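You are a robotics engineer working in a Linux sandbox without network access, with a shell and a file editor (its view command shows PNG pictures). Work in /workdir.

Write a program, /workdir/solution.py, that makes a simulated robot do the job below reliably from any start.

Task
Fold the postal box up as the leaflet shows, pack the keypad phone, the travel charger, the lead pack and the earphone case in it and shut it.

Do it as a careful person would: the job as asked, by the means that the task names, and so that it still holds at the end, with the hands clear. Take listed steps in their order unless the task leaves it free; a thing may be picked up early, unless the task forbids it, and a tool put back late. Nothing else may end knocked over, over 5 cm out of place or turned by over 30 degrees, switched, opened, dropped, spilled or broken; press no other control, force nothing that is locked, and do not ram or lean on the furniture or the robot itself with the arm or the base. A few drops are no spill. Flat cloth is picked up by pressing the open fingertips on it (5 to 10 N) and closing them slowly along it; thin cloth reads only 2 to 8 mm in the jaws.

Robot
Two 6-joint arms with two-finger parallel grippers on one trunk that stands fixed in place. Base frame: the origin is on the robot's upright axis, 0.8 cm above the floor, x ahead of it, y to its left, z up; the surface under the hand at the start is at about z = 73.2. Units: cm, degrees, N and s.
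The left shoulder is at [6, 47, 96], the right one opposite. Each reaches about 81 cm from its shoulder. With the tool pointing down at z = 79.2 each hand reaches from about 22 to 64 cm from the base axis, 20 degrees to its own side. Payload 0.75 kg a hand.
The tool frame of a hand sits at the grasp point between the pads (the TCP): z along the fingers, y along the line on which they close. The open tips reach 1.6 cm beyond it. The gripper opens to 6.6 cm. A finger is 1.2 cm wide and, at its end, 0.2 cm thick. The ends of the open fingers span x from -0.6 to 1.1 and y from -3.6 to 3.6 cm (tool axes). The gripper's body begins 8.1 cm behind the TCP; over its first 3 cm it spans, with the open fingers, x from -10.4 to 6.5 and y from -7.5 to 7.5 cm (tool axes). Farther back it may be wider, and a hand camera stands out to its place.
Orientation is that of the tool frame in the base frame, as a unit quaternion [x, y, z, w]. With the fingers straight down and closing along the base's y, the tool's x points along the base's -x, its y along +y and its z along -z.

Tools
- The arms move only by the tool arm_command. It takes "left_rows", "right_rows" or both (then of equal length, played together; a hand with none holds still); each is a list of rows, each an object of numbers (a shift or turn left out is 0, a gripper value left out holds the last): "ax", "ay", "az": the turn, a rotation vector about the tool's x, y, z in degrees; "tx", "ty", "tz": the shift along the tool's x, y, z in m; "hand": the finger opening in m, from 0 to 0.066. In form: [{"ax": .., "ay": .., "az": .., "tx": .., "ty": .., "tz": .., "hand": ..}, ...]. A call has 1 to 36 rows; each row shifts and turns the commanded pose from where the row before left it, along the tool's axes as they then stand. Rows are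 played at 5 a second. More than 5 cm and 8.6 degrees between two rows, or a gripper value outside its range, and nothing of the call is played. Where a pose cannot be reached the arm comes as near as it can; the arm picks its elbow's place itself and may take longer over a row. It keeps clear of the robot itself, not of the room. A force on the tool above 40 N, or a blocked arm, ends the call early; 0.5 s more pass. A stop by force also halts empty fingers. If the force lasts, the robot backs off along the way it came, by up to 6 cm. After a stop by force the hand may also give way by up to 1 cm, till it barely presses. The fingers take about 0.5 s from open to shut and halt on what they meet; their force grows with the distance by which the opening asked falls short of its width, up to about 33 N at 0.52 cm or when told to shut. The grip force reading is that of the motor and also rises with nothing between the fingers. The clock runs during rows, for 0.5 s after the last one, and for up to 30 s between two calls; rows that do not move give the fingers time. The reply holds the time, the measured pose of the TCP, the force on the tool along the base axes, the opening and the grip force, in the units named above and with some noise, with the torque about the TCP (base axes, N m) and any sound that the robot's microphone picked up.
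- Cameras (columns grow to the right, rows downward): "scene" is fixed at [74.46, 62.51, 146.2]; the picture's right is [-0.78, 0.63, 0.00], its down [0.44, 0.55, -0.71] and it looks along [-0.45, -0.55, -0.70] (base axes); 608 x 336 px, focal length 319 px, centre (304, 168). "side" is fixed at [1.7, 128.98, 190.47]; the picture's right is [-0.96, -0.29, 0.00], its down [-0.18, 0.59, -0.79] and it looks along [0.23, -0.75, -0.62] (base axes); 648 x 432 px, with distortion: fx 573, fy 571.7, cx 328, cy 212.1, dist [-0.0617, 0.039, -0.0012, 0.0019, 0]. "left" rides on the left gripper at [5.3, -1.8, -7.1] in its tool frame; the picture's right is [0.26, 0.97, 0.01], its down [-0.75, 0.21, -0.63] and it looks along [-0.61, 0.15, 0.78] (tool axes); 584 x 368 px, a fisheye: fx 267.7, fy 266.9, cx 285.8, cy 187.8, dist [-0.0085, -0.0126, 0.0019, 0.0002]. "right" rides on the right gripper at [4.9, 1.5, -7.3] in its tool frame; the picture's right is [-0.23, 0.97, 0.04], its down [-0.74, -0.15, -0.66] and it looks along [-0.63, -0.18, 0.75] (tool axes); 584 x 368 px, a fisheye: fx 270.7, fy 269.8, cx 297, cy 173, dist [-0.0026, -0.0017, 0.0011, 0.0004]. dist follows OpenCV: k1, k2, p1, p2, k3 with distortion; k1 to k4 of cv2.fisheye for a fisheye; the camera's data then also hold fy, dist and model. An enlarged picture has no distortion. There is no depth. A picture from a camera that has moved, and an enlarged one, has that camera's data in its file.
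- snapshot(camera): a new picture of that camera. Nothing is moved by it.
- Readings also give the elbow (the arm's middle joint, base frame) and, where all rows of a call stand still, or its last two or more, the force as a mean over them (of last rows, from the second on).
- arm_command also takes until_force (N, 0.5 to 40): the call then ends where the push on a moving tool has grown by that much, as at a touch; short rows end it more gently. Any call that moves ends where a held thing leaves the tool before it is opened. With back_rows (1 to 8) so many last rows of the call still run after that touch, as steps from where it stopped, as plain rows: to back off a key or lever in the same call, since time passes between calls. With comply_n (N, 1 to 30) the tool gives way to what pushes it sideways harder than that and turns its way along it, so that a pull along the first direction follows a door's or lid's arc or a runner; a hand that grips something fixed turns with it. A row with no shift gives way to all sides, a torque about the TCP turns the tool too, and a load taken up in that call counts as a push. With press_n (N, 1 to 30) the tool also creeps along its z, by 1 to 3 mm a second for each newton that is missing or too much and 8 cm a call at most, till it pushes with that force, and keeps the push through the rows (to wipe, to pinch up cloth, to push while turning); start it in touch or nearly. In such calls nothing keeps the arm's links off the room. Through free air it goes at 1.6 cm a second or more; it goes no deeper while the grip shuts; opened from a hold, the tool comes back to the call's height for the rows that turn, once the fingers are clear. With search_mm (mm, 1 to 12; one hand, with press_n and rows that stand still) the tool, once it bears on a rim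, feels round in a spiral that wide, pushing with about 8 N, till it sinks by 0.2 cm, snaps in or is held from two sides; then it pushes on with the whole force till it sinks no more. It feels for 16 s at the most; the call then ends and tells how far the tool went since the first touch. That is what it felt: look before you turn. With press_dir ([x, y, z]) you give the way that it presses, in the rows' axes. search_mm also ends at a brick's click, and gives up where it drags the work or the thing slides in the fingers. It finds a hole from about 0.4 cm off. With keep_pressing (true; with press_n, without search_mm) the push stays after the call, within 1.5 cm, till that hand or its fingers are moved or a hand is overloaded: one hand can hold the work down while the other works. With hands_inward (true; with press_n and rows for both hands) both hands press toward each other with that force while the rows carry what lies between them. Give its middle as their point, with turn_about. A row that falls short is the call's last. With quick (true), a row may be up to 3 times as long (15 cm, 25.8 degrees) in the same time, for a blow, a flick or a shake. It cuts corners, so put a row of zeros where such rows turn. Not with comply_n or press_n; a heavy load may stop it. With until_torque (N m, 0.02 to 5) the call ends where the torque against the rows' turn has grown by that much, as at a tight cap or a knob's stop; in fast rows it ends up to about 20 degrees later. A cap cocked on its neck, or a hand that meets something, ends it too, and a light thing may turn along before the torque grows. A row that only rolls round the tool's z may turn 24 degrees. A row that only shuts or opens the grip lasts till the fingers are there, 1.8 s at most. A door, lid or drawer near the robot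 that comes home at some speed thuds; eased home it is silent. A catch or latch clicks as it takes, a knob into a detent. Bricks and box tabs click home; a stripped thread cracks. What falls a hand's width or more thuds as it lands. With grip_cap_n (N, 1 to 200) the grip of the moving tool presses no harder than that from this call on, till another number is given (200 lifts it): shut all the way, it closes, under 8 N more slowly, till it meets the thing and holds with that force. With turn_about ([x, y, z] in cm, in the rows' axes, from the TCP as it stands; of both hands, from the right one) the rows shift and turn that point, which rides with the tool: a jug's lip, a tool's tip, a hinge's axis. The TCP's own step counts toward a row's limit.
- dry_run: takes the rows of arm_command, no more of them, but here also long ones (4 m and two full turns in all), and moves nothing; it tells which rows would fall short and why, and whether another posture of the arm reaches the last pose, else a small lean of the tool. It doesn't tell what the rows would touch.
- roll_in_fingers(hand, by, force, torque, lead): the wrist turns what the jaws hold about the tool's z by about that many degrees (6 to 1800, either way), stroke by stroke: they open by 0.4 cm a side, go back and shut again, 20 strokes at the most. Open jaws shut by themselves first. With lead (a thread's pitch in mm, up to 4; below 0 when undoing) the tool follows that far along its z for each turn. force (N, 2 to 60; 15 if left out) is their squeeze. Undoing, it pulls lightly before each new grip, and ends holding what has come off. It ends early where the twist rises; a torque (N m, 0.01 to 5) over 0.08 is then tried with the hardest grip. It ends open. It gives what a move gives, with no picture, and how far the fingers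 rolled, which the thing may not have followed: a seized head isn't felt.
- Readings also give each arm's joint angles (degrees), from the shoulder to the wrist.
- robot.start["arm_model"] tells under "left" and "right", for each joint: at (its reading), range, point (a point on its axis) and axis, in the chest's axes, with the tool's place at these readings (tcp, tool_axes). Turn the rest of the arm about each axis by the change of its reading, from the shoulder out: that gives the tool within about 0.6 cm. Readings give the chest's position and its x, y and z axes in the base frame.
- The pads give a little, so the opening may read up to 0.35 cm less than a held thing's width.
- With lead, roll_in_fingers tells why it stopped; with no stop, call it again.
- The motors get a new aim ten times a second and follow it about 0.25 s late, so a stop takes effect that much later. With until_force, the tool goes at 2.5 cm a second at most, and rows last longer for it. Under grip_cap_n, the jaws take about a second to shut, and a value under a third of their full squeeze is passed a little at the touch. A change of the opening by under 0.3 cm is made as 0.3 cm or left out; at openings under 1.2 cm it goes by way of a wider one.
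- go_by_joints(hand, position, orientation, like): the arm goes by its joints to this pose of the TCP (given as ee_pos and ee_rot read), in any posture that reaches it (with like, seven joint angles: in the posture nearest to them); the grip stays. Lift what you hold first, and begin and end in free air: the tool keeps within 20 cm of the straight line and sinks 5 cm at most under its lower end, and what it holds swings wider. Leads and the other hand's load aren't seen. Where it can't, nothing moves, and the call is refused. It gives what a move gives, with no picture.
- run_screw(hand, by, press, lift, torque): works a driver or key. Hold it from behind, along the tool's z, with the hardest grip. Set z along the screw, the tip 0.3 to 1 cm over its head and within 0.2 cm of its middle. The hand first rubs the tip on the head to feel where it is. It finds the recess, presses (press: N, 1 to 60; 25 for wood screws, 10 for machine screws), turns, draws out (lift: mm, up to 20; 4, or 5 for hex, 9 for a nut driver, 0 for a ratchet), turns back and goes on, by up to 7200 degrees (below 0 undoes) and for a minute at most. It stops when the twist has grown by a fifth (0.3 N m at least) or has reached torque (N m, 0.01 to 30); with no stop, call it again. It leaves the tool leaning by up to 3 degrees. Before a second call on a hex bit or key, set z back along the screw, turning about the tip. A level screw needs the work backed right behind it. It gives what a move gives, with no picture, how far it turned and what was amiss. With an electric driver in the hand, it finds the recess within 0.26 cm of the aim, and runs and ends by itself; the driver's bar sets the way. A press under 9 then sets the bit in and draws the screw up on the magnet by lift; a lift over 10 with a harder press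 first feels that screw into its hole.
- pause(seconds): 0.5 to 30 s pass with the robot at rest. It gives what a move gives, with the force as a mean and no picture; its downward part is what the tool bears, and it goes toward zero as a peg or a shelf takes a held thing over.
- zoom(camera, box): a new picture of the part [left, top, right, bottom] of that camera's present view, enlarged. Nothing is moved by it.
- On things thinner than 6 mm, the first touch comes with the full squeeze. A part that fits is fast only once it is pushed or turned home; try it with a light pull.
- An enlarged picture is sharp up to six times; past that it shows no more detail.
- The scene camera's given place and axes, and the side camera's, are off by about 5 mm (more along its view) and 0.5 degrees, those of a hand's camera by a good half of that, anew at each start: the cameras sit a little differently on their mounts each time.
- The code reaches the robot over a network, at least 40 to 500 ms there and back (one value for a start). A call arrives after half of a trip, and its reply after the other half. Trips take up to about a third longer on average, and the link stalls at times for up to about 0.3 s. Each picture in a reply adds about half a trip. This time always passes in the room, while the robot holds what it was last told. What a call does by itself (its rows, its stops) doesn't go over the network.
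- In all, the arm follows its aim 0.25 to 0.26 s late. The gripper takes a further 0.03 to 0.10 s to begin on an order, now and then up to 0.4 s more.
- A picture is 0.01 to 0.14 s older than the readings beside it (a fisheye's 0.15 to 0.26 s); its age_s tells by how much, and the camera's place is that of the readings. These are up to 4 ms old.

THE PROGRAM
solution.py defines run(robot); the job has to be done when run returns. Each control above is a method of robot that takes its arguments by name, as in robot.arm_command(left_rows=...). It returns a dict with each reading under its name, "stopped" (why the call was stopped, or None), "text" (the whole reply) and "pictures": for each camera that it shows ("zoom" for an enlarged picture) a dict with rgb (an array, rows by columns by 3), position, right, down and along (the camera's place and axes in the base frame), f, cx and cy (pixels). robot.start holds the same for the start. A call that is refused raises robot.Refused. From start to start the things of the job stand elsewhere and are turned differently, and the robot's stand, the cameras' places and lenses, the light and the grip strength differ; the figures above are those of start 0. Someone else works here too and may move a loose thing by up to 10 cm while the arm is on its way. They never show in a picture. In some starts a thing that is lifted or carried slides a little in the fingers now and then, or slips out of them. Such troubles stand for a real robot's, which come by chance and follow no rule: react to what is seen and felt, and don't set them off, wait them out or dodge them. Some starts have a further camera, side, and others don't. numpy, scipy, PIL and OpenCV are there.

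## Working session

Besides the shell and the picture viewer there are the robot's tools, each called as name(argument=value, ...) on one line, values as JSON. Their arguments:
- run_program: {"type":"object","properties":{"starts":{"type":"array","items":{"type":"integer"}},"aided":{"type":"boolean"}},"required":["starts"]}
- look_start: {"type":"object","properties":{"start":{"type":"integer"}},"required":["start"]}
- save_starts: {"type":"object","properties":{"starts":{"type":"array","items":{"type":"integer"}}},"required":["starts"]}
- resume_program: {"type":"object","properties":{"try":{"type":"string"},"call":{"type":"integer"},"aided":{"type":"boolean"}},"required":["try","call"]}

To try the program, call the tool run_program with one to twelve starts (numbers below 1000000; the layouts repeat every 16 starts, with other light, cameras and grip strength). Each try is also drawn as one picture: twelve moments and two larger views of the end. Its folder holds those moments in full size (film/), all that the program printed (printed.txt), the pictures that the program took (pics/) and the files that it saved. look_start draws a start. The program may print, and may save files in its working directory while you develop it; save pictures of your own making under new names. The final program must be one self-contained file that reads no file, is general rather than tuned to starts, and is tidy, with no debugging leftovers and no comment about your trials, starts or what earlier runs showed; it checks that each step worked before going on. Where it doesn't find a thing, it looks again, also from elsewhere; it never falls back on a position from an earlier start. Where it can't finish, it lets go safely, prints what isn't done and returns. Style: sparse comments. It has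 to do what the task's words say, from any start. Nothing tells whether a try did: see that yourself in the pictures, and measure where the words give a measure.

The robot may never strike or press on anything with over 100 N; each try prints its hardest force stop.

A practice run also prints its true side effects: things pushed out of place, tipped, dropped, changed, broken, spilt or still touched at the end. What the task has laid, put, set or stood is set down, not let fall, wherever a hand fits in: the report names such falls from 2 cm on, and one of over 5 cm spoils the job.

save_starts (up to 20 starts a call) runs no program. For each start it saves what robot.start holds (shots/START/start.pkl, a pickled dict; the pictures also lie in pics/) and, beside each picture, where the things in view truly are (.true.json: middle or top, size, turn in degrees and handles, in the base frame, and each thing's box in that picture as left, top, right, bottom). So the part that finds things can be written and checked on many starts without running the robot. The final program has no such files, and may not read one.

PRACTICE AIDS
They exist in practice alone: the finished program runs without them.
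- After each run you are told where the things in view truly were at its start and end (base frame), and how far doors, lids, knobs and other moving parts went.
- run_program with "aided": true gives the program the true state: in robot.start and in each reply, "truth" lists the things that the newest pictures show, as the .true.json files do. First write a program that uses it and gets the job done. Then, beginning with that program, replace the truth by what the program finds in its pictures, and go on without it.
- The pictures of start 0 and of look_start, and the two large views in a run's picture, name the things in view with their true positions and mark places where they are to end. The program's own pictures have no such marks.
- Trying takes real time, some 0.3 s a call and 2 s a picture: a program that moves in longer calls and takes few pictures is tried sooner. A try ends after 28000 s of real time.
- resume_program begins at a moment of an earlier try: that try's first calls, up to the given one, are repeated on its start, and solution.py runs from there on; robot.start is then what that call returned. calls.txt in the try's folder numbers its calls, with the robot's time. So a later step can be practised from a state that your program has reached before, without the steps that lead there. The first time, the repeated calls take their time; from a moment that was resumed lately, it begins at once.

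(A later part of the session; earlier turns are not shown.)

View /workdir/runs/116_start350068/film.png

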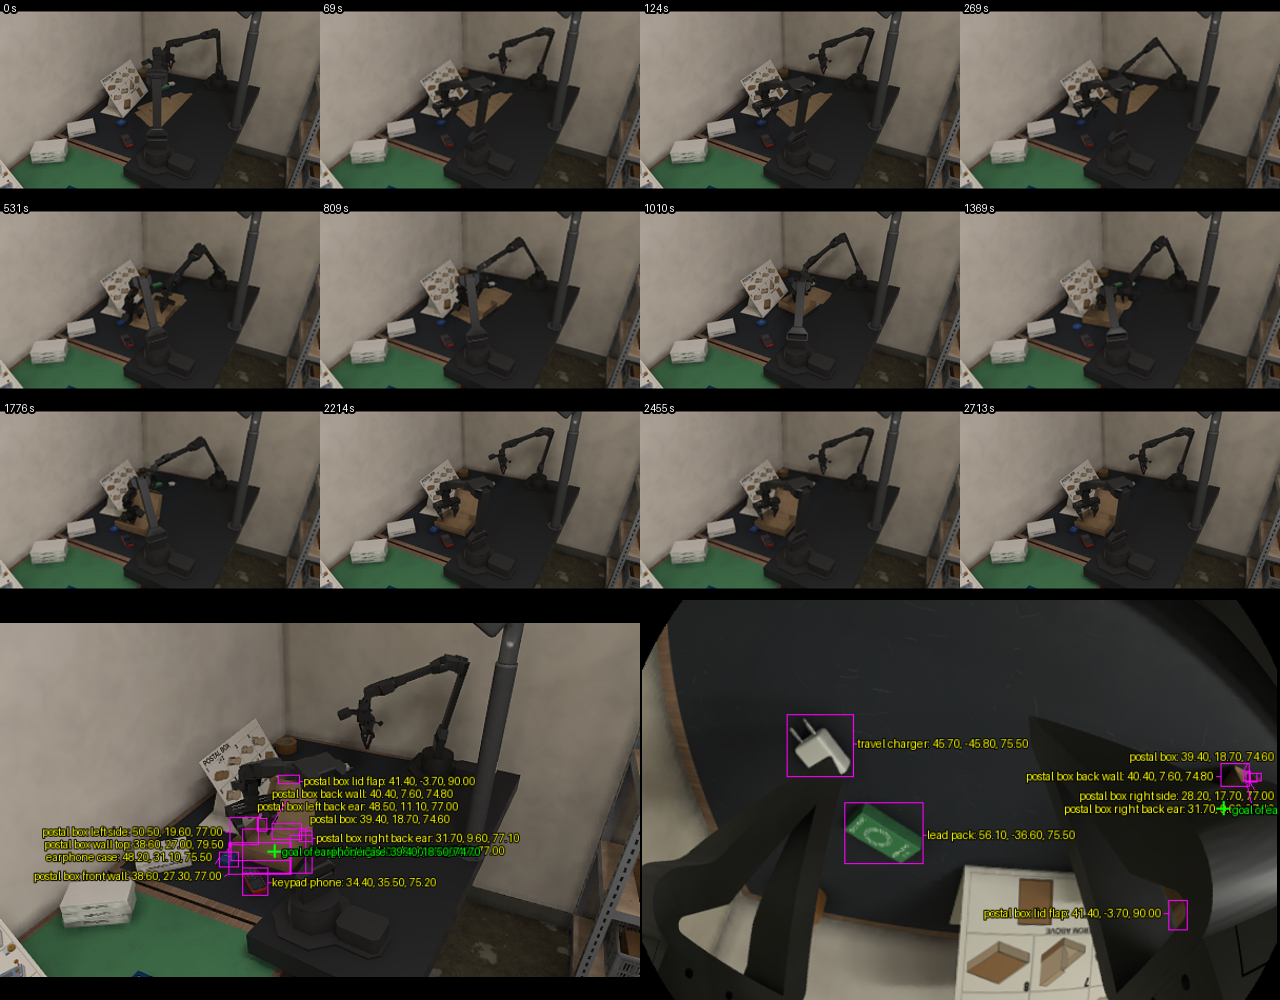

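```bash
cd /workdir && cat src/j_job.py src/i_fold.py
```

```text
ON_BASE, ON_LID = Press((-7, 0, 7), (-6, 0, 6)), Press((-7, 0, 7), (16, 21.7, 27))
WALLS, WINGS = ['side+', 'side-'], ['wing+', 'wing-']
EARS = [end + ' ear' + tag for end in ('front', 'back') for tag in '+-']


class Job(Folder):
    """The leaflet's steps, each repeated till the pictures show it done."""

    doubtful = ()

    def find_box_again(self):
        self.follow(self.overview(), slice(None), 30)
        self.look(self.doubtful)

    def attempt(self, work, move):
        self.doubtful = move.loose
        try:
            work(move)
            self.baffled = False
        except Failed as trouble:
            self.baffled = True
            print('trying again:', trouble)
        self.release()
        self.look(move.loose)

    def fold(self, names, least, work, plan):
        """Works on creases, the handiest first; plan makes the move from a crease's name and its tries so far."""
        tries = dict.fromkeys(names, 0)
        while True:
            due = [name for name in names if self.box.angles[name] < least - 1.5 * tries[name]]
            if not due:
                return
            name = min(due, key=lambda name: self.stance(plan(name, 0)).score) if due[1:] else due[0]
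            if tries[name] == 5:
                raise Failed(f'the {name} does not stay folded')
            self.attempt(work, plan(name, tries[name]))
            tries[name] += 1

    def raise_sides(self):
        self.fold(WALLS, 87, self.sweep, lambda name, tries: Sweep(self.box, name, ON_BASE, 171 + 2 * tries))

    def turn_in_ears(self):
        self.fold(EARS, 86, self.tuck, lambda name, tries: Tuck(self.box, name, ON_BASE, 169 + 2 * tries))
        self.fold(WALLS, 87, self.sweep, lambda name, tries: Sweep(self.box, name, ON_BASE, 97 + 18 * tries))

    def repeat(self, done, work, plan, trouble):
        tries = 0
        while not done():
            if tries == 3:
                raise Failed(trouble)
            self.attempt(work, plan())
            tries += 1

    def roll_front_wall(self):
        self.repeat(lambda: self.heard and self.box.angles['front'] > 82, self.roll, lambda: Roll(self.box, ON_BASE),
                    'the front wall does not lock')
        self.box.angles.update(LOCKED)

    def fold_lid_edges(self):
        self.fold(WINGS, 89, self.sweep, lambda name, tries: Sweep(self.box, name, ON_LID, 172 + 2 * tries))
        self.fold(['flap'], 55, self.sweep, lambda name, tries: Sweep(self.box, name, Press((-7, 0, 7), (17.5, 20, 24)), 122 + 6 * tries))

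    def raise_back_wall(self):
        self.fold(['back'], 20, self.sweep, lambda name, tries: Lid(self.box, Press((-7, 0, 7), (-5, 0, 4), 15), 106))

    @staticmethod
    def slot(item):
        """Two rows, with room for the fingers beside each thing."""
        long, wide = item.size[:2] / 2
        x, y, yaw = {'earphone case': (8.4 - wide, 3.7, 90), 'keypad phone': (long - 9.4, 6.8 - wide, 0),
                     'lead pack': (long - 9.2, wide - 5.2, 0), 'travel charger': (5.2, wide - 5.1, 0)}[item.name]
        return shift(x, y, HALF) @ turn(Z, yaw)

    def check_packed(self, name):
        try:
            item = self.locate(name)
        except Failed:
            # The box may have come to hide it.
            self.prepare(Fetch(self.items[name]))
            item = self.locate(name)
        corners = apply(inv(self.box.place), item.corners(-0.4))
        self.packed.pop(name, None)
        if (outside_by(rectangle(-10.6, 10.6, -7.5, 8), corners) < 0).all():
            self.packed[name] = inv(self.box.place) @ item.place
        return name in self.packed

    def pack(self):
        for name in ('earphone case', 'keypad phone', 'lead pack', 'travel charger') * 2:
            tries = 0
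            while not self.check_packed(name) and tries < 4:
                self.attempt(self.put, Put(self.items[name], self.slot(self.items[name])))
                tries += 1
        if len(self.packed) < len(ITEMS):
            raise Failed('not in the box: ' + ', '.join(set(ITEMS) - set(self.packed)))

    def is_shut(self):
        """Seen from low down, a lid that stood ajar would show against the table beyond the box."""
        def beyond(camera):
            return ajar[~blocked([body], camera[:3, 3], unit(ajar - camera[:3, 3]), 999)]

        angles, body = self.box.angles, prism(rectangle(-11.6, 11.6, -9.1, 9.1), -1, 5.35) @ inv(self.box.place)
        if angles['back'] + angles['lid'] < 155 or self.surprises(self.close_ups(), SHUT) > 22:
            return False
        ajar = apply(self.box.place, block(np.linspace(-10.2, 10.2, 21), (-6.8, -6, -5, -4), [6.1]))
        options = [(arm, q) for arm in self.arms for q in self.viewpoints(arm, ajar.mean(0), 24, 36, 76)]
        for arm, q in sorted(options, key=lambda option: -len(beyond(option[0].camera_pose(option[1]))))[:10:2]:
            sight = self.look_from(arm, q)
            pts = beyond(sight.T)
            if len(pts) and (sight.sees(pts, [PLATFORM]) & (sample(sight.card, sight.pixels(pts)) < 0.3)).mean() > 0.6:
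                angles.update(SHUT)
                return True
        angles['lid'] = min(angles['lid'], 84)
        return False

    def shut_lid(self):
        self.look(self.sway(14))
        self.repeat(self.is_shut, self.shut, lambda: Shut(self.box), 'the lid does not stay shut')


def run(robot):
    job = Job(robot)
    steps = [job.survey, job.raise_sides, job.turn_in_ears, job.roll_front_wall, job.fold_lid_edges, job.raise_back_wall,
             job.pack, job.shut_lid]
    for _ in range(4):
        try:
            while steps:
                steps[0]()
                steps.pop(0)
            return
        except (Failed, robot.Refused, ValueError) as trouble:
            print(trouble)
            if steps[0] not in (job.survey, job.find_box_again):
                steps.insert(0, job.find_box_again)
        finally:
            job.clear_hands()
    print('not done:', ', '.join(step.__name__.replace('_', ' ') for step in steps))


class Folder(Handler):
    """Carries out the moves on the box."""

    def play(self, arm, stages, jaws=True, more=0, rest=0, step=0.7, angle=5.0):
        """Plays stages while the other hand takes up what the table's friction cannot; returns how far it trails."""
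        place, holder = self.box.place, self.other(arm)
        poses = place @ [stage.pose for stage in stages]
        points = [apply(T, TIP_Z * Z) if stage.point is None else apply(place, stage.point) for stage, T in zip(stages, poses)]
        forces = np.array([stage.push + more * stage.way for stage in stages]) @ place[:3, :3].T
        tracks = {arm: self.track(arm, poses, wrench(forces, points - poses[:, :3, 3]),
                                  [stage.opening for stage in stages] if jaws else None, step, angle)}
        if holder.engaged:
            level = np.array([push[:3] * (1, 1, 0) for _, push, _ in tracks[arm]])
            shares = np.linspace(1, 0, 11)[:, None, None] * (1 - 2.5 / np.maximum(norm(level), 2.5))[:, None]
            pushes = wrench(holder.push[2] * Z - shares * level, TIP_Z * holder.goal[:3, 2]).swapaxes(0, 1)
            tracks[holder] = [(holder.aim, row[short_of(holder.MOST_GIVE, holder.give(holder.aim, row)[1]).argmin()], None)
                              for row in pushes]
        self.send(tracks, rest)
        self.note(arm, stages[-1], more)
        return self.trailing(arm, points[-1])

    def trailing(self, arm, point):
        return (point - apply(arm.pose @ inv(arm.goal), point)) @ self.box.place[:3, :3]

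    def drive(self, arm, stages, piece, stuck=4.0):
        """Plays stages piece by piece; what the hand trails by is made up partly by force and partly by way."""
        force = lead = 0
        for i in list(range(0, len(stages), piece)) + [-1, -1]:
            part = stages[i:][:piece]
            soft = arm.give(arm.aim, wrench(self.box.place[:3, :3] @ part[-1].way))[1]
            miss = self.play(arm, part, more=np.clip(force + lead / soft, -5, 14))
            lag = miss @ part[-1].way
            if part[-1] is stages[-1] and lag < 0.15 or norm(miss) > 2.5 and lag < 0 or lag > stuck:
                break
            share = 1 / (1 + 25 * soft ** 2)
            force, lead = force + 0.7 * lag * (1 - share) / soft, lead + 0.7 * lag * share
        return miss

    def prepare(self, move):
        """Finds a stance; where there is none, makes room and moves the box first."""
        p = self.stance(move)
        for _ in range(3):
            p = self.stance(move, p) if p.fault > 0.3 else p
            if p.fault < 0.5:
                break
            target, better = self.place_for(move)
            if better.fault > p.fault - 0.3:
                break
            tips = [apply(target @ stage.pose, np.vstack(fingers(stage.opening))[::8]) for stage in move.stages(better)]
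            self.clear(np.vstack(tips + [apply(blend(self.box.place, target, t), self.box.points()) for t in (0.3, 0.65, 1)]))
            self.carry(target)
            if move.item:
                move.item = self.locate(move.item.name)
            p = self.stance(move, better)
        if p.fault > 4:
            raise Failed('the hands find no room')
        return p

    def clear(self, taken):
        sights = self.overview()
        for name in ITEMS:
            if name not in self.packed:
                self.find_item(name, sights)
                if distance([self.items[name].solid], taken).min() < 1.2:
                    self.set_aside(name, [taken])

    def carry(self, target):
        for share, bow in ((1, 0), (1, 3), (0.5, 0), (0.5, 2), (0.25, 0)):
            goal, angles = blend(self.box.place, target, share), self.box.angles
            if max(np.divide(gap(self.box.place, goal), (0.6, 2))) < 1:
                return
            moves = [Carry(self.box, name, goal, bow) for name in ('side+', 'side-', 'front') if angles[name] > 70]
            moves += [Drag(self.box, goal, bow)] * (angles['back'] < 5)
            move, p = min(((move, self.stance(move)) for move in moves), key=lambda pair: pair[1].score + 0.3 * bool(pair[0].hold))
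            if p.fault < 1 / share:
                break
        (self.drag if move.hold else self.pull)(move, p)
        self.box.place = goal
        for arm in self.arms:
            self.withdraw(arm)
        self.look()

    def pull(self, move, p):
        self.park(self.other(p.arm))
        self.hover(p.arm, move.grip(p), 4.0)
        self.confirm()
        self.descend(p.arm, move.grip(p), 3.5)
        self.jaws(p.arm, 0)
        self.play(p.arm, move.stages(p, 8), False, step=1.2, angle=3)
        self.settle(p.arm, 0.3)
        self.jaws(p.arm, 4.0)

    def drag(self, move, p):
        spots, tracks = {p.arm: move.grip(p), self.other(p.arm): move.hold.pose(p)}, {}
        far, wide = gap(np.eye(4), move.lift)
        lifts = np.array([stage.lift for stage in move.stages(p, int(far + wide / 2) + 3)])
        for arm, T in spots.items():
            self.press(arm, T, move.hold.force)
            poses = self.box.place @ lifts @ T
            ways = np.gradient(poses[:, :3, 3], axis=0)
            pushes = wrench(move.hold.force * (0.25 * ways / (norm(ways)[:, None] + 0.05) - Z))
            tracks[arm] = [(q, push, None) for q, push in zip(arm.joints(poses), pushes)]
        self.confirm()
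        self.send(tracks)

    def confirm(self, within=2.0):
        """Looks whether the box is still in its place; a hand that has gone to look comes back."""
        before, waiting = self.box.place, [(arm, arm.goal, arm.asked) for arm in self.arms]
        sure = self.look()
        if gap(before, self.box.place)[0] > (within if sure else within / 3):
            raise Failed('the box has moved')
        for arm, T, opening in waiting:
            if gap(arm.goal, T)[0] > 1:
                self.travel(arm, T, opening)

    def lift(self, move, p):
        """Takes a flat panel up by friction, far enough for its edge to stay off the table."""
        arm = p.arm
        for thrust in move.thrust * np.roll([1, 1.25, 0.8, 1.4, 1], 3 * self.baffled):
            if not move.flat():
                return
            self.descend(arm, move.beside(p).pose)
            flat = move.stage(p, {}, move.first_lean, 0, -6)
            down = 2 if arm.digs_in(-(self.box.place @ self.box.crease(move.name))[:3, 1]) else 6
            self.play(arm, [flat._replace(pose=shift(z=-0.4) @ move.beside(p).pose), move.stage(p, {}, move.first_lean, thrust, -down),
                            move.stage(p, {}, p.lean, thrust, -1)], step=0.3, angle=3)
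            self.play(arm, [move.lifted(p, t * move.top, thrust) for t in (0.15, 0.4, 0.7, 1)], step=2, angle=8)
            self.play(arm, [move.lifted(p, 0.7 * move.top, 0.3 * thrust), move.beside(p)], step=0.4)
            self.look([group._replace(low=0, high=min(group.high, self.box.angles[group.names[0]] + 42)) for group in move.loose])
        raise Failed(f'the {move.name} does not come up')

    def begin(self, move):
        p = self.prepare(move)
        self.press(self.other(p.arm), move.hold.pose(p), move.hold.force)
        self.hover(p.arm, *move.stages(p)[0][:2])
        self.confirm()
        return p

    def swing(self, move):
        p = self.begin(move)
        self.lift(move, p)
        if move.beside(p).opening != p.arm.asked:
            self.withdraw(p.arm)
            self.hover(p.arm, *move.beside(p)[:2])
        self.descend(p.arm, move.beside(p).pose)
        self.drive(p.arm, move.stroke(p), 4)
        return p

    def sweep(self, move):
        p = self.swing(move)
        self.box.angles.update({name: max(set_after(angle), self.box.angles[name]) for name, angle in move.bent(move.to).items()})
        self.play(p.arm, [move.swung(p, angle) for angle in np.linspace(move.to, move.edge()[1] - 15, 9)[1:]], step=1.5)
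        self.withdraw(p.arm)

    def roll(self, move):
        p = self.swing(move)
        self.drive(p.arm, [move.rolled(p, t) for t in np.linspace(0, 4, 12)], 3)
        holder = self.other(p.arm)
        self.move(holder, holder.goal, 0.3 * holder.push)
        self.play(p.arm, [move.rolled(p, t) for t in np.linspace(4, 5, 6)])
        for force in (0, 10, 14, 18, 20):
            self.jaws(p.arm, 0, rest=3)
            if force and not self.heard:
                # The tabs stand over their slots; rocking the grip draws them down.
                self.play(p.arm, [move.rolled(p, 7)], False, force, angle=2)
            self.send({p.arm: [(p.arm.aim, FREE, p.arm.opening + wider) for wider in np.repeat((0.35, 0.7, 1.05), 3)]})
            if self.heard or p.arm.opening > 3.7:
                break
            self.play(p.arm, [move.rolled(p, 6)], False)
        self.box.angles.update(LOCKED)
        self.play(p.arm, [move.rolled(p, 3.5)._replace(push=np.zeros(3))])
        self.withdraw(p.arm)

    def tuck(self, move):
        p = self.begin(move)
        stages = move.stroke(p)
        self.descend(p.arm, stages[0].pose)
        self.drive(p.arm, stages[1:], 5)
        self.play(p.arm, [move.stage(p, angle)._replace(push=np.zeros(3)) for angle in (140, 110, 80)], step=1.5)
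        self.withdraw(p.arm)

    def put(self, move):
        if not self.in_reach(move.item):
            self.prepare(Fetch(move.item))
            self.set_aside(move.item.name, [])
            return
        p = self.prepare(move)
        self.transfer(p, move.item, self.box.place @ move.slot @ turn(Z, p.flip), True)

    def together(self, places, *stages):
        """Plays a stage for each hand, by where that hand takes the box to be; returns how far each trails."""
        tracks, points = {}, {}
        for (arm, place), stage in zip(places.items(), stages):
            T, points[arm] = place @ stage.pose, apply(place, stage.point)
            tracks[arm] = self.track(arm, T, wrench(place[:3, :3] @ stage.push, points[arm] - T[:3, 3]), stage.opening, 0.4, 2.5)
        self.send(tracks)
        self.note(arm, stages[-1])
        return {arm: self.trailing(arm, point) for arm, point in points.items()}

    def bring_lid(self, move, p):
        """The box slides against the front hand meanwhile; returns where each hand has felt it."""
        rear, front = p.arm, self.other(p.arm)
        self.hover(front, Guide.pose(p), 0)
        front.engaged = True
        self.hover(rear, *move.beside(p)[:2])
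        self.confirm()
        self.descend(front, Guide.pose(p))
        self.descend(rear, move.beside(p).pose)
        miss = self.drive(rear, move.stroke(p), 4)
        if miss[2] < -1:
            raise Failed('the wings do not go in')
        self.box.angles.update(move.bent(move.to))
        touched = apply(inv(self.box.place) @ front.pose, TIP_Z * Z)[1] + WALL_Y + HALF
        places = {rear: self.box.place @ shift(y=-miss[1]), front: self.box.place @ shift(y=touched)}
        self.together({rear: places[rear]}, move.behind(p, 0.5, 1.5))
        self.withdraw(front)
        self.confirm(1.5)
        return places

    def lead_flap(self, move, p, places):
        front, lid = self.other(p.arm), max(move.to - 90, 68)

        def pinch(*how):
            stage = move.pinch(p, *how)
            return self.together(places, move.behind(p, max(stage.push[1], 0) + 0.8), stage)[front]

        def goes_in(most):
            for flap in (72, 90, most):
                if pinch(lid, flap, 3, 0.8)[1] > 0.9:
                    raise Failed('the flap is caught')
                self.settle(front, 0.25, 1)
            for arm in places:
                self.settle(arm, tries=1)
            return pinch(80, most)[2] > -0.9

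        astride = move.pinch(p, lid, 55)
        self.hover(front, *astride[:2])
        self.descend(front, inv(self.box.place) @ places[front] @ astride.pose, 3)
        if lid < 80 and not any(goes_in(most) for most in (99, 108, 117)):
            raise Failed('the flap does not go in')
        for how in ((83, 70, 1.8, 2), (84, 40, 2.5, 2), (88, 35, 3.5, 3), (91, 35, 3.5, 5), (89, 35, 3.5, 0))[lid >= 80:]:
            pinch(*how)
        self.box.angles.update(SHUT)

    def shut(self, move):
        self.box.angles['flap'] = min(self.box.angles['flap'], 70)
        p = self.prepare(move)
        front = self.other(p.arm)
        try:
            self.lead_flap(move, p, self.bring_lid(move, p))
        finally:
            # A lid that does not hold gets the room and the time to show it.
            if front.engaged:
                self.withdraw(front)
                self.move(front, self.box.place @ Guide.pose(p, -13, 13, 25, front.asked))
            self.clear_hands()
            self.robot.pause(seconds=10)
```

```bash
cd /workdir && cat src/h_watch.py src/c_box.py src/x_job.py src/x_dev.py; cat mk.sh fin.sh
```

```text
class Watcher(Planner):
    """Finds the box in the pictures and keeps track of it."""

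    JITTER = np.repeat((0.04, 0.0008), 3)
    LID_FACE = block(np.linspace(-9, 9, 12), np.linspace(RIM_Y + 1.7, FLAP_Y - 1.7, 9), [0])

    def __init__(self, robot):
        super().__init__(robot)
        self.stands = [Stand(robot.start, name) for name in robot.start['pictures'] if name not in SIDES]

    def snap(self, camera):
        return Sight(self.robot.snapshot(camera=camera.side)['pictures'][camera.side], camera, self.arms)

    def enlarge(self, stand, pts):
        view = stand.view
        px = view.pixels(pts, stand.camera_pose(None, stand.errors))
        low = np.clip(px.min(0) - 10, 0, (view.w - 60, view.h - 40))
        high = np.clip(px.max(0) + 10, low + (60, 40), (view.w, view.h))
        reply = self.robot.zoom(camera=stand.side, box=[int(v) for v in (*low, *high)])
        return Sight(reply['pictures']['zoom'], stand, self.arms)

    def matches(self, sights, reach, *more):
        others = [PLATFORM] + self.fixtures + self.things()
        return [match for match in (sight.edges(self.box, others, reach, *more) for sight in sights) if match]

    def guesses(self, sights, far, yaws):
        """For each range of turns, the place where the box covers the most card."""
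        start, pts = self.box.place, carried(stacked(self.box.panels())[FACES.panel], FACES.point)
        masks, middle = [sight.softened(sight.card, 0.6, start[:3, 3]) for sight in sights], shift(*pts.mean(0)[:2])

        def place(p):
            return shift(p.dx, p.dy) @ start @ middle @ turn(Z, p.yaw) @ inv(middle)

        def cost(p):
            return -100 * sum(sample(mask, sight.pixels(apply(place(p), pts))).mean(1) for sight, mask in zip(sights, masks))

        return [place(self.search(cost, dict(dx=(-far, 0, far), dy=(-far, 0, far), yaw=yaw), 18, 30)) for yaw in yaws]

    def fit(self, sights, spreads, reaches, chosen=slice(None)):
        """Adjusts the box's place, creases and cameras, each within its spread, till the edges lie on those seen."""
        box = self.box
        spreads = {**spreads, **dict.fromkeys(sights, self.JITTER)}
        state = {'place': np.r_[box.place[:3, 3], heading(box.place)], **box.angles, **dict.fromkeys(sights, np.zeros(6)),
                 **{camera: camera.errors for camera in self.arms + self.stands}}
        ends = np.cumsum([np.size(spread) for spread in spreads.values()])
        slots = {key: np.arange(end - np.size(spread), end).reshape(np.shape(spread)) for (key, spread), end in zip(spreads.items(), ends)}
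        x = np.zeros(ends[-1])
        for camera in set(self.arms + self.stands) & set(spreads):
            x[slots[camera]], state[camera] = camera.errors / spreads[camera], 0

        def value(key, x):
            return state[key] + x[..., slots[key]] * spreads[key] if key in slots else state[key]

        def place(x):
            return pose(rot(Z, value('place', x)[..., 3]), value('place', x)[..., :3])

        def misses(match, x):
            sight = match.sight
            eye = sight.camera.camera_pose(sight.q, value(sight.camera, x)) @ twist(value(sight, x))
            frames = (inv(eye) @ place(x))[..., None, :, :] @ stacked(panel_poses({name: value(name, x) for name in PANELS}))
            return (carried(frames[:, match.panel], match.point) * match.plane).sum(-1) * match.found / match.blur

        for reach in reaches:
            parts = []
            for match in self.matches(sights, reach, None, chosen):
                used = np.hstack([slots[key] for key in ('place', *PANELS, match.sight, match.sight.camera) if key in slots])
                miss = misses(match, np.vstack([x, x + 0.002 * np.eye(len(x))[used]]))
                parts.append((used, x[used], miss[0], (miss[1:] - miss[0]) / 0.002))
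            for loose in (4, 2, 1, 1):
                known, pull = np.eye(len(x)), x.copy()
                for used, then, miss, slope in parts:
                    miss = miss + (x[used] - then) @ slope
                    weighted = slope * 0.3 / (1 + (miss / loose / 2) ** 2) ** 2
                    known[np.ix_(used, used)] += weighted @ slope.T
                    pull[used] += weighted @ miss
                x = x - np.linalg.solve(known, pull)
            box.place = place(x)
            box.angles = {name: float(value(name, x)) for name in PANELS}
            for sight in sights:
                sight.camera.errors = value(sight.camera, x)
                sight.T = sight.camera.camera_pose(sight.q, sight.camera.errors) @ twist(value(sight, x))
        doubt = np.sqrt(np.diag(np.linalg.inv(known)))
        return {key: doubt[slot] * spreads[key] for key, slot in slots.items()}

    def agreement(self, sights, chosen=slice(None)):
        return np.concatenate([np.zeros(10)] + [match.found for match in self.matches(sights, 0.25, None, chosen)]).mean()

    def follow(self, sights, chosen, far=12):
        """Finds the box's place by the chosen edges, also where it has been moved."""
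        def attempt(place):
            self.box.place = place
            self.fit(sights, {'place': np.array([2, 2, 0.001, 5])}, (1.6, 1.6, 1, 0.6, 0.4), chosen)
            return self.agreement(sights, chosen), self.box.place

        tried = [attempt(self.box.place)]
        if tried[0][0] < 0.55:
            tried += [attempt(place) for place in self.guesses(sights, far, [(yaw - 12, yaw, yaw + 12) for yaw in range(-2 * far, 2 * far + 1, 24)])]
        self.box.place = max(tried, key=lambda entry: entry[0] + 0.08 * (entry is tried[0]))[1]
        self.bring_along()

    def bring_along(self):
        for name, slot in self.packed.items():
            self.items[name].place = self.box.place @ slot

    def surprises(self, sights, bent=None):
        """How many points in view look like card on the packed things, or unlike it on the lid."""
        def count(pts, solids, card):
            return sum((sight.sees(pts, solids) & ((sample(sight.card, sight.pixels(pts)) > 0.3) == card)).sum() for sight in sights)

        hiding, tops = self.fixtures + [PLATFORM], [spaced_on(self.items[name].corners(-1.3), 8) for name in self.packed]
        holes = count(apply(self.box.place @ self.box.panels(bent)['lid'], self.LID_FACE), hiding, False)
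        return holes + (count(np.vstack(tops), hiding + self.box.solids(bent, self.box.place), True) if tops else 0)

    def merit(self, sights, reach, bent=None):
        return sum((match.found - match.due).sum() for match in self.matches(sights, reach, bent)) - 2 * self.surprises(sights, bent)

    def sway(self, by):
        return [Loose([name], self.box.angles[name] - by, self.box.angles[name] + by) for name in ('back', 'lid')]

    def scan(self, sights, loose):
        """Tries the loose creases through their ranges."""
        def bent(angles):
            return {name: angle for group, angle in zip(loose, angles) for name in group.names}

        reach = 0.9 if 'lid' in loose[-1].names else 0.4
        grid = product(*(np.arange(group.low, group.high + 1, 7.0) for group in loose))
        rough = sorted(grid, key=lambda angles: -self.merit(sights, reach, bent(angles)))
        fine = [np.add(near, step) for near in rough[:4] for step in product((-2.3, 0, 2.3), repeat=len(loose))]
        self.box.angles.update(bent(max(fine, key=lambda angles: self.merit(sights, 0.3, bent(angles)))))

    def measure(self, sights, loose):
        """Brings the box up to date; tells whether the loose panels were seen well."""
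        def attempt(guess):
            box.place, box.angles = place, {**angles, **guess}
            self.follow(sights, ~moved)
            if loose or angles['back'] > 15 and self.agreement(sights) < 0.6:
                self.scan(sights, loose or self.sway(7))
            kept = {name: angle for name, angle in box.angles.items() if angle and name not in halfway}
            spreads = {'place': np.array([1, 1, 0.001, 3]), **dict.fromkeys(kept, 3.0), **dict.fromkeys(halfway, 8.0)}
            doubt = self.fit(sights, spreads, (0.5, 0.35, 0.25))
            box.angles.update(kept)
            return self.merit(sights, 0.3), box.place, box.angles, doubt

        box, place, angles = self.box, self.box.place, self.box.angles
        halfway = {name: (group.low + group.high) / 2 for group in loose for name in group.names}
        moved = np.array([bool(lineage(name) & set(halfway)) for name in PANELS])[EDGES.panel]
        tried = [attempt({})]
        if 'lid' in halfway and self.agreement(sights) < 0.75:
            tried += [attempt(box.angles), attempt(halfway)]
        _, box.place, box.angles, doubt = max(tried, key=lambda entry: entry[0])
        self.bring_along()
        return self.agreement(sights) > 0.55 and (not loose or doubt[loose[0].names[0]] < 2.5 and self.agreement(sights, moved) > 0.5)


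# The blank's die cut, flat: x across it, y from the front wall to the lid, z up from the card's middle.
HALF = 0.14
SIDE_X, WALL_Y, EAR_Y, RIM_Y, INNER_Y, WING_X, FLAP_Y = 11.14, 8.67, 8.32, 13.55, 14.25, 10.69, 29.86


def mirrored(points):
    return points + [(-x, y) for x, y in points[::-1]]


def die_cut():
    """Panels by name: parent, a point of the crease, the way the panel extends from it, outline."""
    cut = {
        'base': (None, (0, 0), Y, mirrored([(SIDE_X, -WALL_Y), (SIDE_X, WALL_Y)])),
        'front': ('base', (0, -WALL_Y), -Y, mirrored([(11.3, -RIM_Y), (11.3, -WALL_Y)])),
        'rim': ('front', (0, -RIM_Y), -Y, mirrored([(10.9, -INNER_Y), (10.9, -RIM_Y)])),
        'inner': ('rim', (0, -INNER_Y), -Y, mirrored([(10.57, -18.77), (10.9, -INNER_Y)])),
        'back': ('base', (0, WALL_Y), Y, mirrored([(SIDE_X, WALL_Y), (SIDE_X, RIM_Y)])),
        'lid': ('back', (0, RIM_Y), Y, mirrored([(WING_X, RIM_Y), (WING_X, FLAP_Y)])),
        'flap': ('lid', (0, FLAP_Y), Y, mirrored([(10.28, FLAP_Y), (9.04, 34.06)])),
    }
    for s, tag in ((1, '+'), (-1, '-')):
        half = {
            'side': ('base', (s * SIDE_X, 0), s * X,
                     [(SIDE_X, -EAR_Y), (16.05, -EAR_Y), (16.05, EAR_Y), (SIDE_X, EAR_Y)]),
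            'front ear': ('side' + tag, (0, -EAR_Y), -Y,
                          [(11.48, -14.16), (14.86, -14.16), (15.88, -12.14), (15.88, -EAR_Y), (11.48, -EAR_Y)]),
            'back ear': ('side' + tag, (0, EAR_Y), Y,
                         [(11.48, EAR_Y), (15.88, EAR_Y), (15.88, 12.14), (14.86, 14.14), (11.48, 14.14)]),
            'wing': ('lid', (s * WING_X, 0), s * X,
                     [(WING_X, 14.3), (11.5, 14.6), (12.4, 15.1), (13.2, 15.95), (14.1, 17.4), (14.82, 18.86),
                      (14.82, 27.77), (WING_X, 29.33)]),
        }
        for name, (parent, crease, way, outline) in half.items():
            cut[name + tag] = (parent, crease, way, [(s * x, y) for x, y in outline][::s])
    return {name: (parent, np.array([*crease, 0.0]), way, np.array(outline))
            for name, (parent, crease, way, outline) in cut.items()}


PANELS = die_cut()


def panel_poses(angles):
    poses = {}
    for name, (parent, crease, way, _) in PANELS.items():
        R = rot((way[1], -way[0], 0), angles[name])
        poses[name] = poses.get(parent, np.eye(4)) @ pose(R, crease - R @ crease)
    return poses


def lineage(name):
    return {name} | lineage(PANELS[name][0]) if name else set()


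def stacked(poses):
    return np.stack(np.broadcast_arrays(*poses.values()), -3)


def outside_by(outline, pts):
    """How far points lie outside a convex anticlockwise outline (below zero: inside)."""
    along = np.roll(outline, -1, 0) - outline
    out = np.c_[along[:, 1], -along[:, 0]] / np.linalg.norm(along, axis=1)[:, None]
    return (pts[..., :2] @ out.T - (out * outline).sum(1)).max(-1)


def edge_samples(step=0.6):
    """Points on the panels' edges: panel, place, direction, whether it is cut there and shows its dark flutes."""
    rows = []
    for index, (_, _, _, outline) in enumerate(PANELS.values()):
        for a, b in zip(outline, np.roll(outline, -1, 0)):
            way, count = unit(vec(*(b - a), 0)), int(round(norm(b - a) / step))
            for t in (np.arange(count) + 0.5) / count:
                p = vec(*(a + t * (b - a)), 0)
                cut = min(outside_by(panel[3], p + 0.05 * np.cross(way, Z)) for panel in PANELS.values()) > 0
                rows.append((index, p, way, cut, cut and abs(way[1]) > 0.7))
    return SimpleNamespace(**dict(zip(('panel', 'point', 'way', 'cut', 'fluted'), map(np.array, zip(*rows)))))


def face_samples():
    grid = block(np.arange(-15.5, 16), np.arange(-18.5, 34), [0])[::3]
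    inside = np.array([outside_by(panel[3], grid) < 0 for panel in PANELS.values()])
    return SimpleNamespace(panel=inside.argmax(0)[inside.any(0)], point=grid[inside.any(0)])


def carried(frames, points):
    return (frames[..., :3, :3] @ points[..., None])[..., 0] + frames[..., :3, 3]


EDGES, FACES = edge_samples(), face_samples()
SLABS = {name: prism(panel[3], -HALF, HALF) for name, panel in PANELS.items()}
LENGTH = {name: float(((outline - crease[:2]) @ way[:2]).max()) for name, (_, crease, way, outline) in PANELS.items()}
WIDTH = {name: float(np.ptp(outline @ np.cross(way, Z)[:2])) for name, (_, _, way, outline) in PANELS.items()}


class Box:
    """Where the box lies and how far each crease is folded."""

    def __init__(self, place):
        self.place = place
        self.angles = dict.fromkeys(PANELS, 0.0)

    def panels(self, bent=None):
        return panel_poses({**self.angles, **(bent or {})})

    def crease(self, name, bent=None):
        """A crease's frame: x along it from its middle, y where the flat panel points, z to its inside."""
        parent, point, way, outline = PANELS[name]
        along = np.cross(way, Z)
        span = (outline - point[:2]) @ along[:2]
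        return self.panels(bent)[parent] @ pose(np.array([along, way, Z]).T, point + along * (span.max() + span.min()) / 2)

    def solids(self, bent=None, lift=np.eye(4)):
        poses = self.panels(bent)
        return [slab @ inv(lift @ poses[name]) for name, slab in SLABS.items()]

    def outline(self, bent=None):
        poses, cut = self.panels(bent), np.flatnonzero(EDGES.cut)[::6]
        corners = [apply(poses[name], vec(*PANELS[name][3].T, 0)) for name in SLABS]
        return np.vstack(corners + [carried(stacked(poses)[EDGES.panel[cut]], EDGES.point[cut])])

    def points(self):
        frames = stacked(self.panels())
        return np.vstack([carried(frames[EDGES.panel], EDGES.point)[::4], carried(frames[FACES.panel], FACES.point)[::4]])
import json, time, traceback, glob
def show(p): return ' '.join(f'{k.replace("hold_","h")}={v:.1f}' if k!='arm' else v.side for k,v in vars(p).items())
def tname(k):
    n=k.replace('postal box ','').replace('lid ','').replace('wall top','rim').replace(' wall','')
    if n.startswith('left '): n=n[5:]+'-'
    if n.startswith('right '): n=n[6:]+'+'
    return n
class _P(pickle.Pickler):
    def persistent_id(s,o):
        if isinstance(o,type) and globals().get(o.__name__) is o and o.__module__==Rec.__module__: return o.__name__
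class _U(pickle.Unpickler):
    def persistent_load(s,n): return globals()[n]
STEPS='survey raise_sides turn_in_ears roll_front_wall fold_lid_edges raise_back_wall pack shut_lid'.split()
class Dev(Job):
    walls=[];verbose=1;watch=();off=np.eye(4);step='survey'
    def dump(s,name):
        r=s.robot;s.n=r.n;s.robot=None;rep=s.reply;s.reply={k:v for k,v in rep.items() if k!='pictures'}
        for c in s.stands: c.view.rgb=None
        for a in s.arms: a.picture=dict(a.picture,rgb=a.picture['rgb'].shape)
        _P(open(name+'.ck','wb')).dump(s.__dict__);s.robot=r;s.fill()
    def fill(s):
        for a in s.arms: a.picture['rgb']=np.zeros(a.picture['rgb'],np.uint8)
    def ck(s,name):
        s.dump(str(s.robot.n));print('CK',s.robot.n,name,'t=%.0f'%s.reply['clock'],flush=True)
    @classmethod
    def load(c,robot,f):
        s=c.__new__(c);s.__dict__=_U(open('/workdir/runs/'+f+'.ck','rb')).load();s.robot=robot;robot.n=s.n
        for a in s.arms:
            if not hasattr(a,'picture'): a.picture=dict(json.load(open('/workdir/runs/073_'+f[4:].split('/')[0]+'/pics/000_%s.json'%a.side)),rgb=(368,584,3))
        s.fill();s.__dict__.setdefault("baffled",False);[(a.__dict__.setdefault("drift",.1),a.__dict__.setdefault("posture",[*a.q[:2],0,*a.q[2:]])) for a in s.arms]
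        if isinstance(s.packed,set): s.packed={k:inv(s.box.place)@s.items[k].place for k in s.packed}
        return s
    @classmethod
    def auto(c,robot,*names):
        return c.load(robot,min(names,key=lambda f:abs(c.load(robot,f).reply['clock']-robot.start['clock'])))
    def attempt(s,work,move):
        s.ck(type(move).__name__+' '+(getattr(move,'name','') or move.item.name)+' '+str(getattr(move,'to','')));super().attempt(work,move)
    def prepare(s,move):
        p=super().prepare(move);print(' plan',show(p));return p
    def place_for(s,move):
        T,p=super().place_for(move);print(' place',s.box.place[:2,3].round(1),heading(s.box.place).round(),'->',T[:2,3].round(1),heading(T).round(),'fault %.1f'%p.fault);return T,p
    def transfer(s,p,item,target,*a):
        print(' transfer',s.robot.n,item.name,item.place[:2,3].round(1),'->',target[:2,3].round(1),show(p));super().transfer(p,item,target,*a)
    def locate(s,name):
        n=s.robot.n;it=super().locate(name);t=s.robot.truth.get(name)
        if t: print('  item',s.robot.n,name,'calls',s.robot.n-n,'err',(apply(s.off,t['centre'])-it.place[:3,3])[:2].round(1),round(wrap(heading(it.place)-90-t['yaw'],180)),(it.size[1::-1]-t['size'][:2]).round(1),'box',apply(inv(s.box.place),it.place[:3,3])[:2].round(1),'tilt',t['tilt'])
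        return it
    def tangles(s,T): return {tname(t['name']):t['now'] for t in T if 'now' in t and t['name'].startswith('postal')}
    def tplace(s):
        b=s.robot.truth.get('postal box');return b and [s.off@shift(*b['centre'])@turn(Z,b['yaw']),b['tilt']]
    def survey(s):
        super().survey();T=s.tplace()
        if T: s.off=s.box.place@inv(T[0]);print('survey',s.robot.n,(s.box.place-T[0])[:3,3].round(2))
    def note(s,arm,stage,more=0):
        A=s.tangles(s.reply.get('truth',[]));e=s.box.place[:3,:3].T@(arm.pose[:3,3]-arm.goal[:3,3]);T=s.tplace()
        bb=' box %s %d %s'%((inv(s.box.place)@T[0])[:3,3].round(1),round(heading(inv(s.box.place)@T[0])),T[1]) if T else ''
        print('    .',s.robot.n,' '.join('%s %.0f/%.0f'%(k,v,A.get(k,np.nan)) for k,v in (stage.bent or {}).items()),'flap %.0f'%A.get('flap',np.nan) if s.step=='shut_lid' else '','e',e.round(1),'w',arm.opening,'m%.1f'%more,bb,'CLICK'*bool(s.heard and s.step=='roll_front_wall'))
    def look(s,loose=()):
        s.loose=loose;s.dump('look%d'%s.robot.n);return super().look(loose)
    def measure(s,sights,loose):
        ok=super().measure(sights,loose);A=s.tangles(s.robot.truth.values());T=s.tplace();E=s.box.angles
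        D=inv(s.box.place)@T[0] if T else np.eye(4)
        bad=[k for k in A if abs(A[k]-E[k])>4]
        print('  look',s.robot.n,s.box.place[:2,3].round(1),heading(s.box.place).round(),'d%.2f'%norm(D[:2,3]),'ag%.2f'%s.agreement(sights),'' if ok else 'UNSURE',' '.join('%s=%.0f/%.0f'%(k,E[k],A.get(k,np.nan))+'!'*(k in bad) for k in dict.fromkeys([*(n for g in loose for n in g.names),*bad])))
        return ok
    def go(s,last='shut_lid'):
        for k in STEPS[STEPS.index(s.step):STEPS.index(last)+1]: getattr(s,k)()
def _wrap(k,f):
    def g(s):
        s.step=k;f(s);print('DONE',k,s.robot.n,'t=%.0f'%s.reply['clock'],flush=True)
    g.__name__=k;return g
for _k in STEPS: setattr(Dev,_k,_wrap(_k,getattr(Dev,_k)))
_run=run
def run(robot):
    import sys
    robot=Rec(robot);so=sys.stdout;sys.stdout=open('dev.txt','w')
    try: main(robot)
    except Exception: traceback.print_exc(limit=-2,file=so);traceback.print_exc(limit=-4,file=sys.stdout)
    finally: robot.save();sys.stdout.close();sys.stdout=so
def _once(s):
    s.attempt(s.shut,Shut(s.box));r=s.robot.pause(seconds=10);print('END',s.tangles(s.robot.snapshot(camera='scene').get('truth',[])))
Dev.once=_once
_unit=unit;_said=set()
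def unit(v):
    if (norm(v)==0).any():
        import sys;f=sys._getframe(1);k=(f.f_code.co_name,f.f_lineno,f.f_back.f_code.co_name)
        if k not in _said: _said.add(k);print('  ZERO',k)
    return _unit(v)


def wrap(deg, period=360):
    return (deg + period / 2) % period - period / 2


import pickle
LOG=[]
def _slim(r): return {**r,'pictures':{k:{a:b for a,b in v.items() if a!='rgb'} for k,v in r.get('pictures',{}).items()}}
class Rec:
    def __init__(s,robot):
        s.r=robot; s.start=robot.start; s.Refused=robot.Refused; s.n=0; s.truth={}
        LOG.append(('start',{},_slim(robot.start),0))
    def __getattr__(s,name):
        def f(**kw):
            s.n+=1
            r=getattr(s.r,name)(**kw)
            LOG.append((name,kw,_slim(r),s.n))
            if name=='arm_command':
                s.truth={}
                for l in r['text'].split('\n'):
                    if 'short by' in l or 'thud' in l or 'crack' in l: print('  TEXT',s.n,l[:10],l[-90:])
            s.truth.update({t['name']:t for t in r.get('truth',[])})
            return r
        return f
    def save(s):
        pickle.dump(LOG,open('log.pkl','wb'))
cd /workdir; cat src/[a-w]_*.py src/x_{dev,job}.py $@ > solution.py
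cd /workdir; cat src/[a-w]_*.py | grep -v 'self\.note(' | sed 's/, px=px)/)/' > solution.py
```

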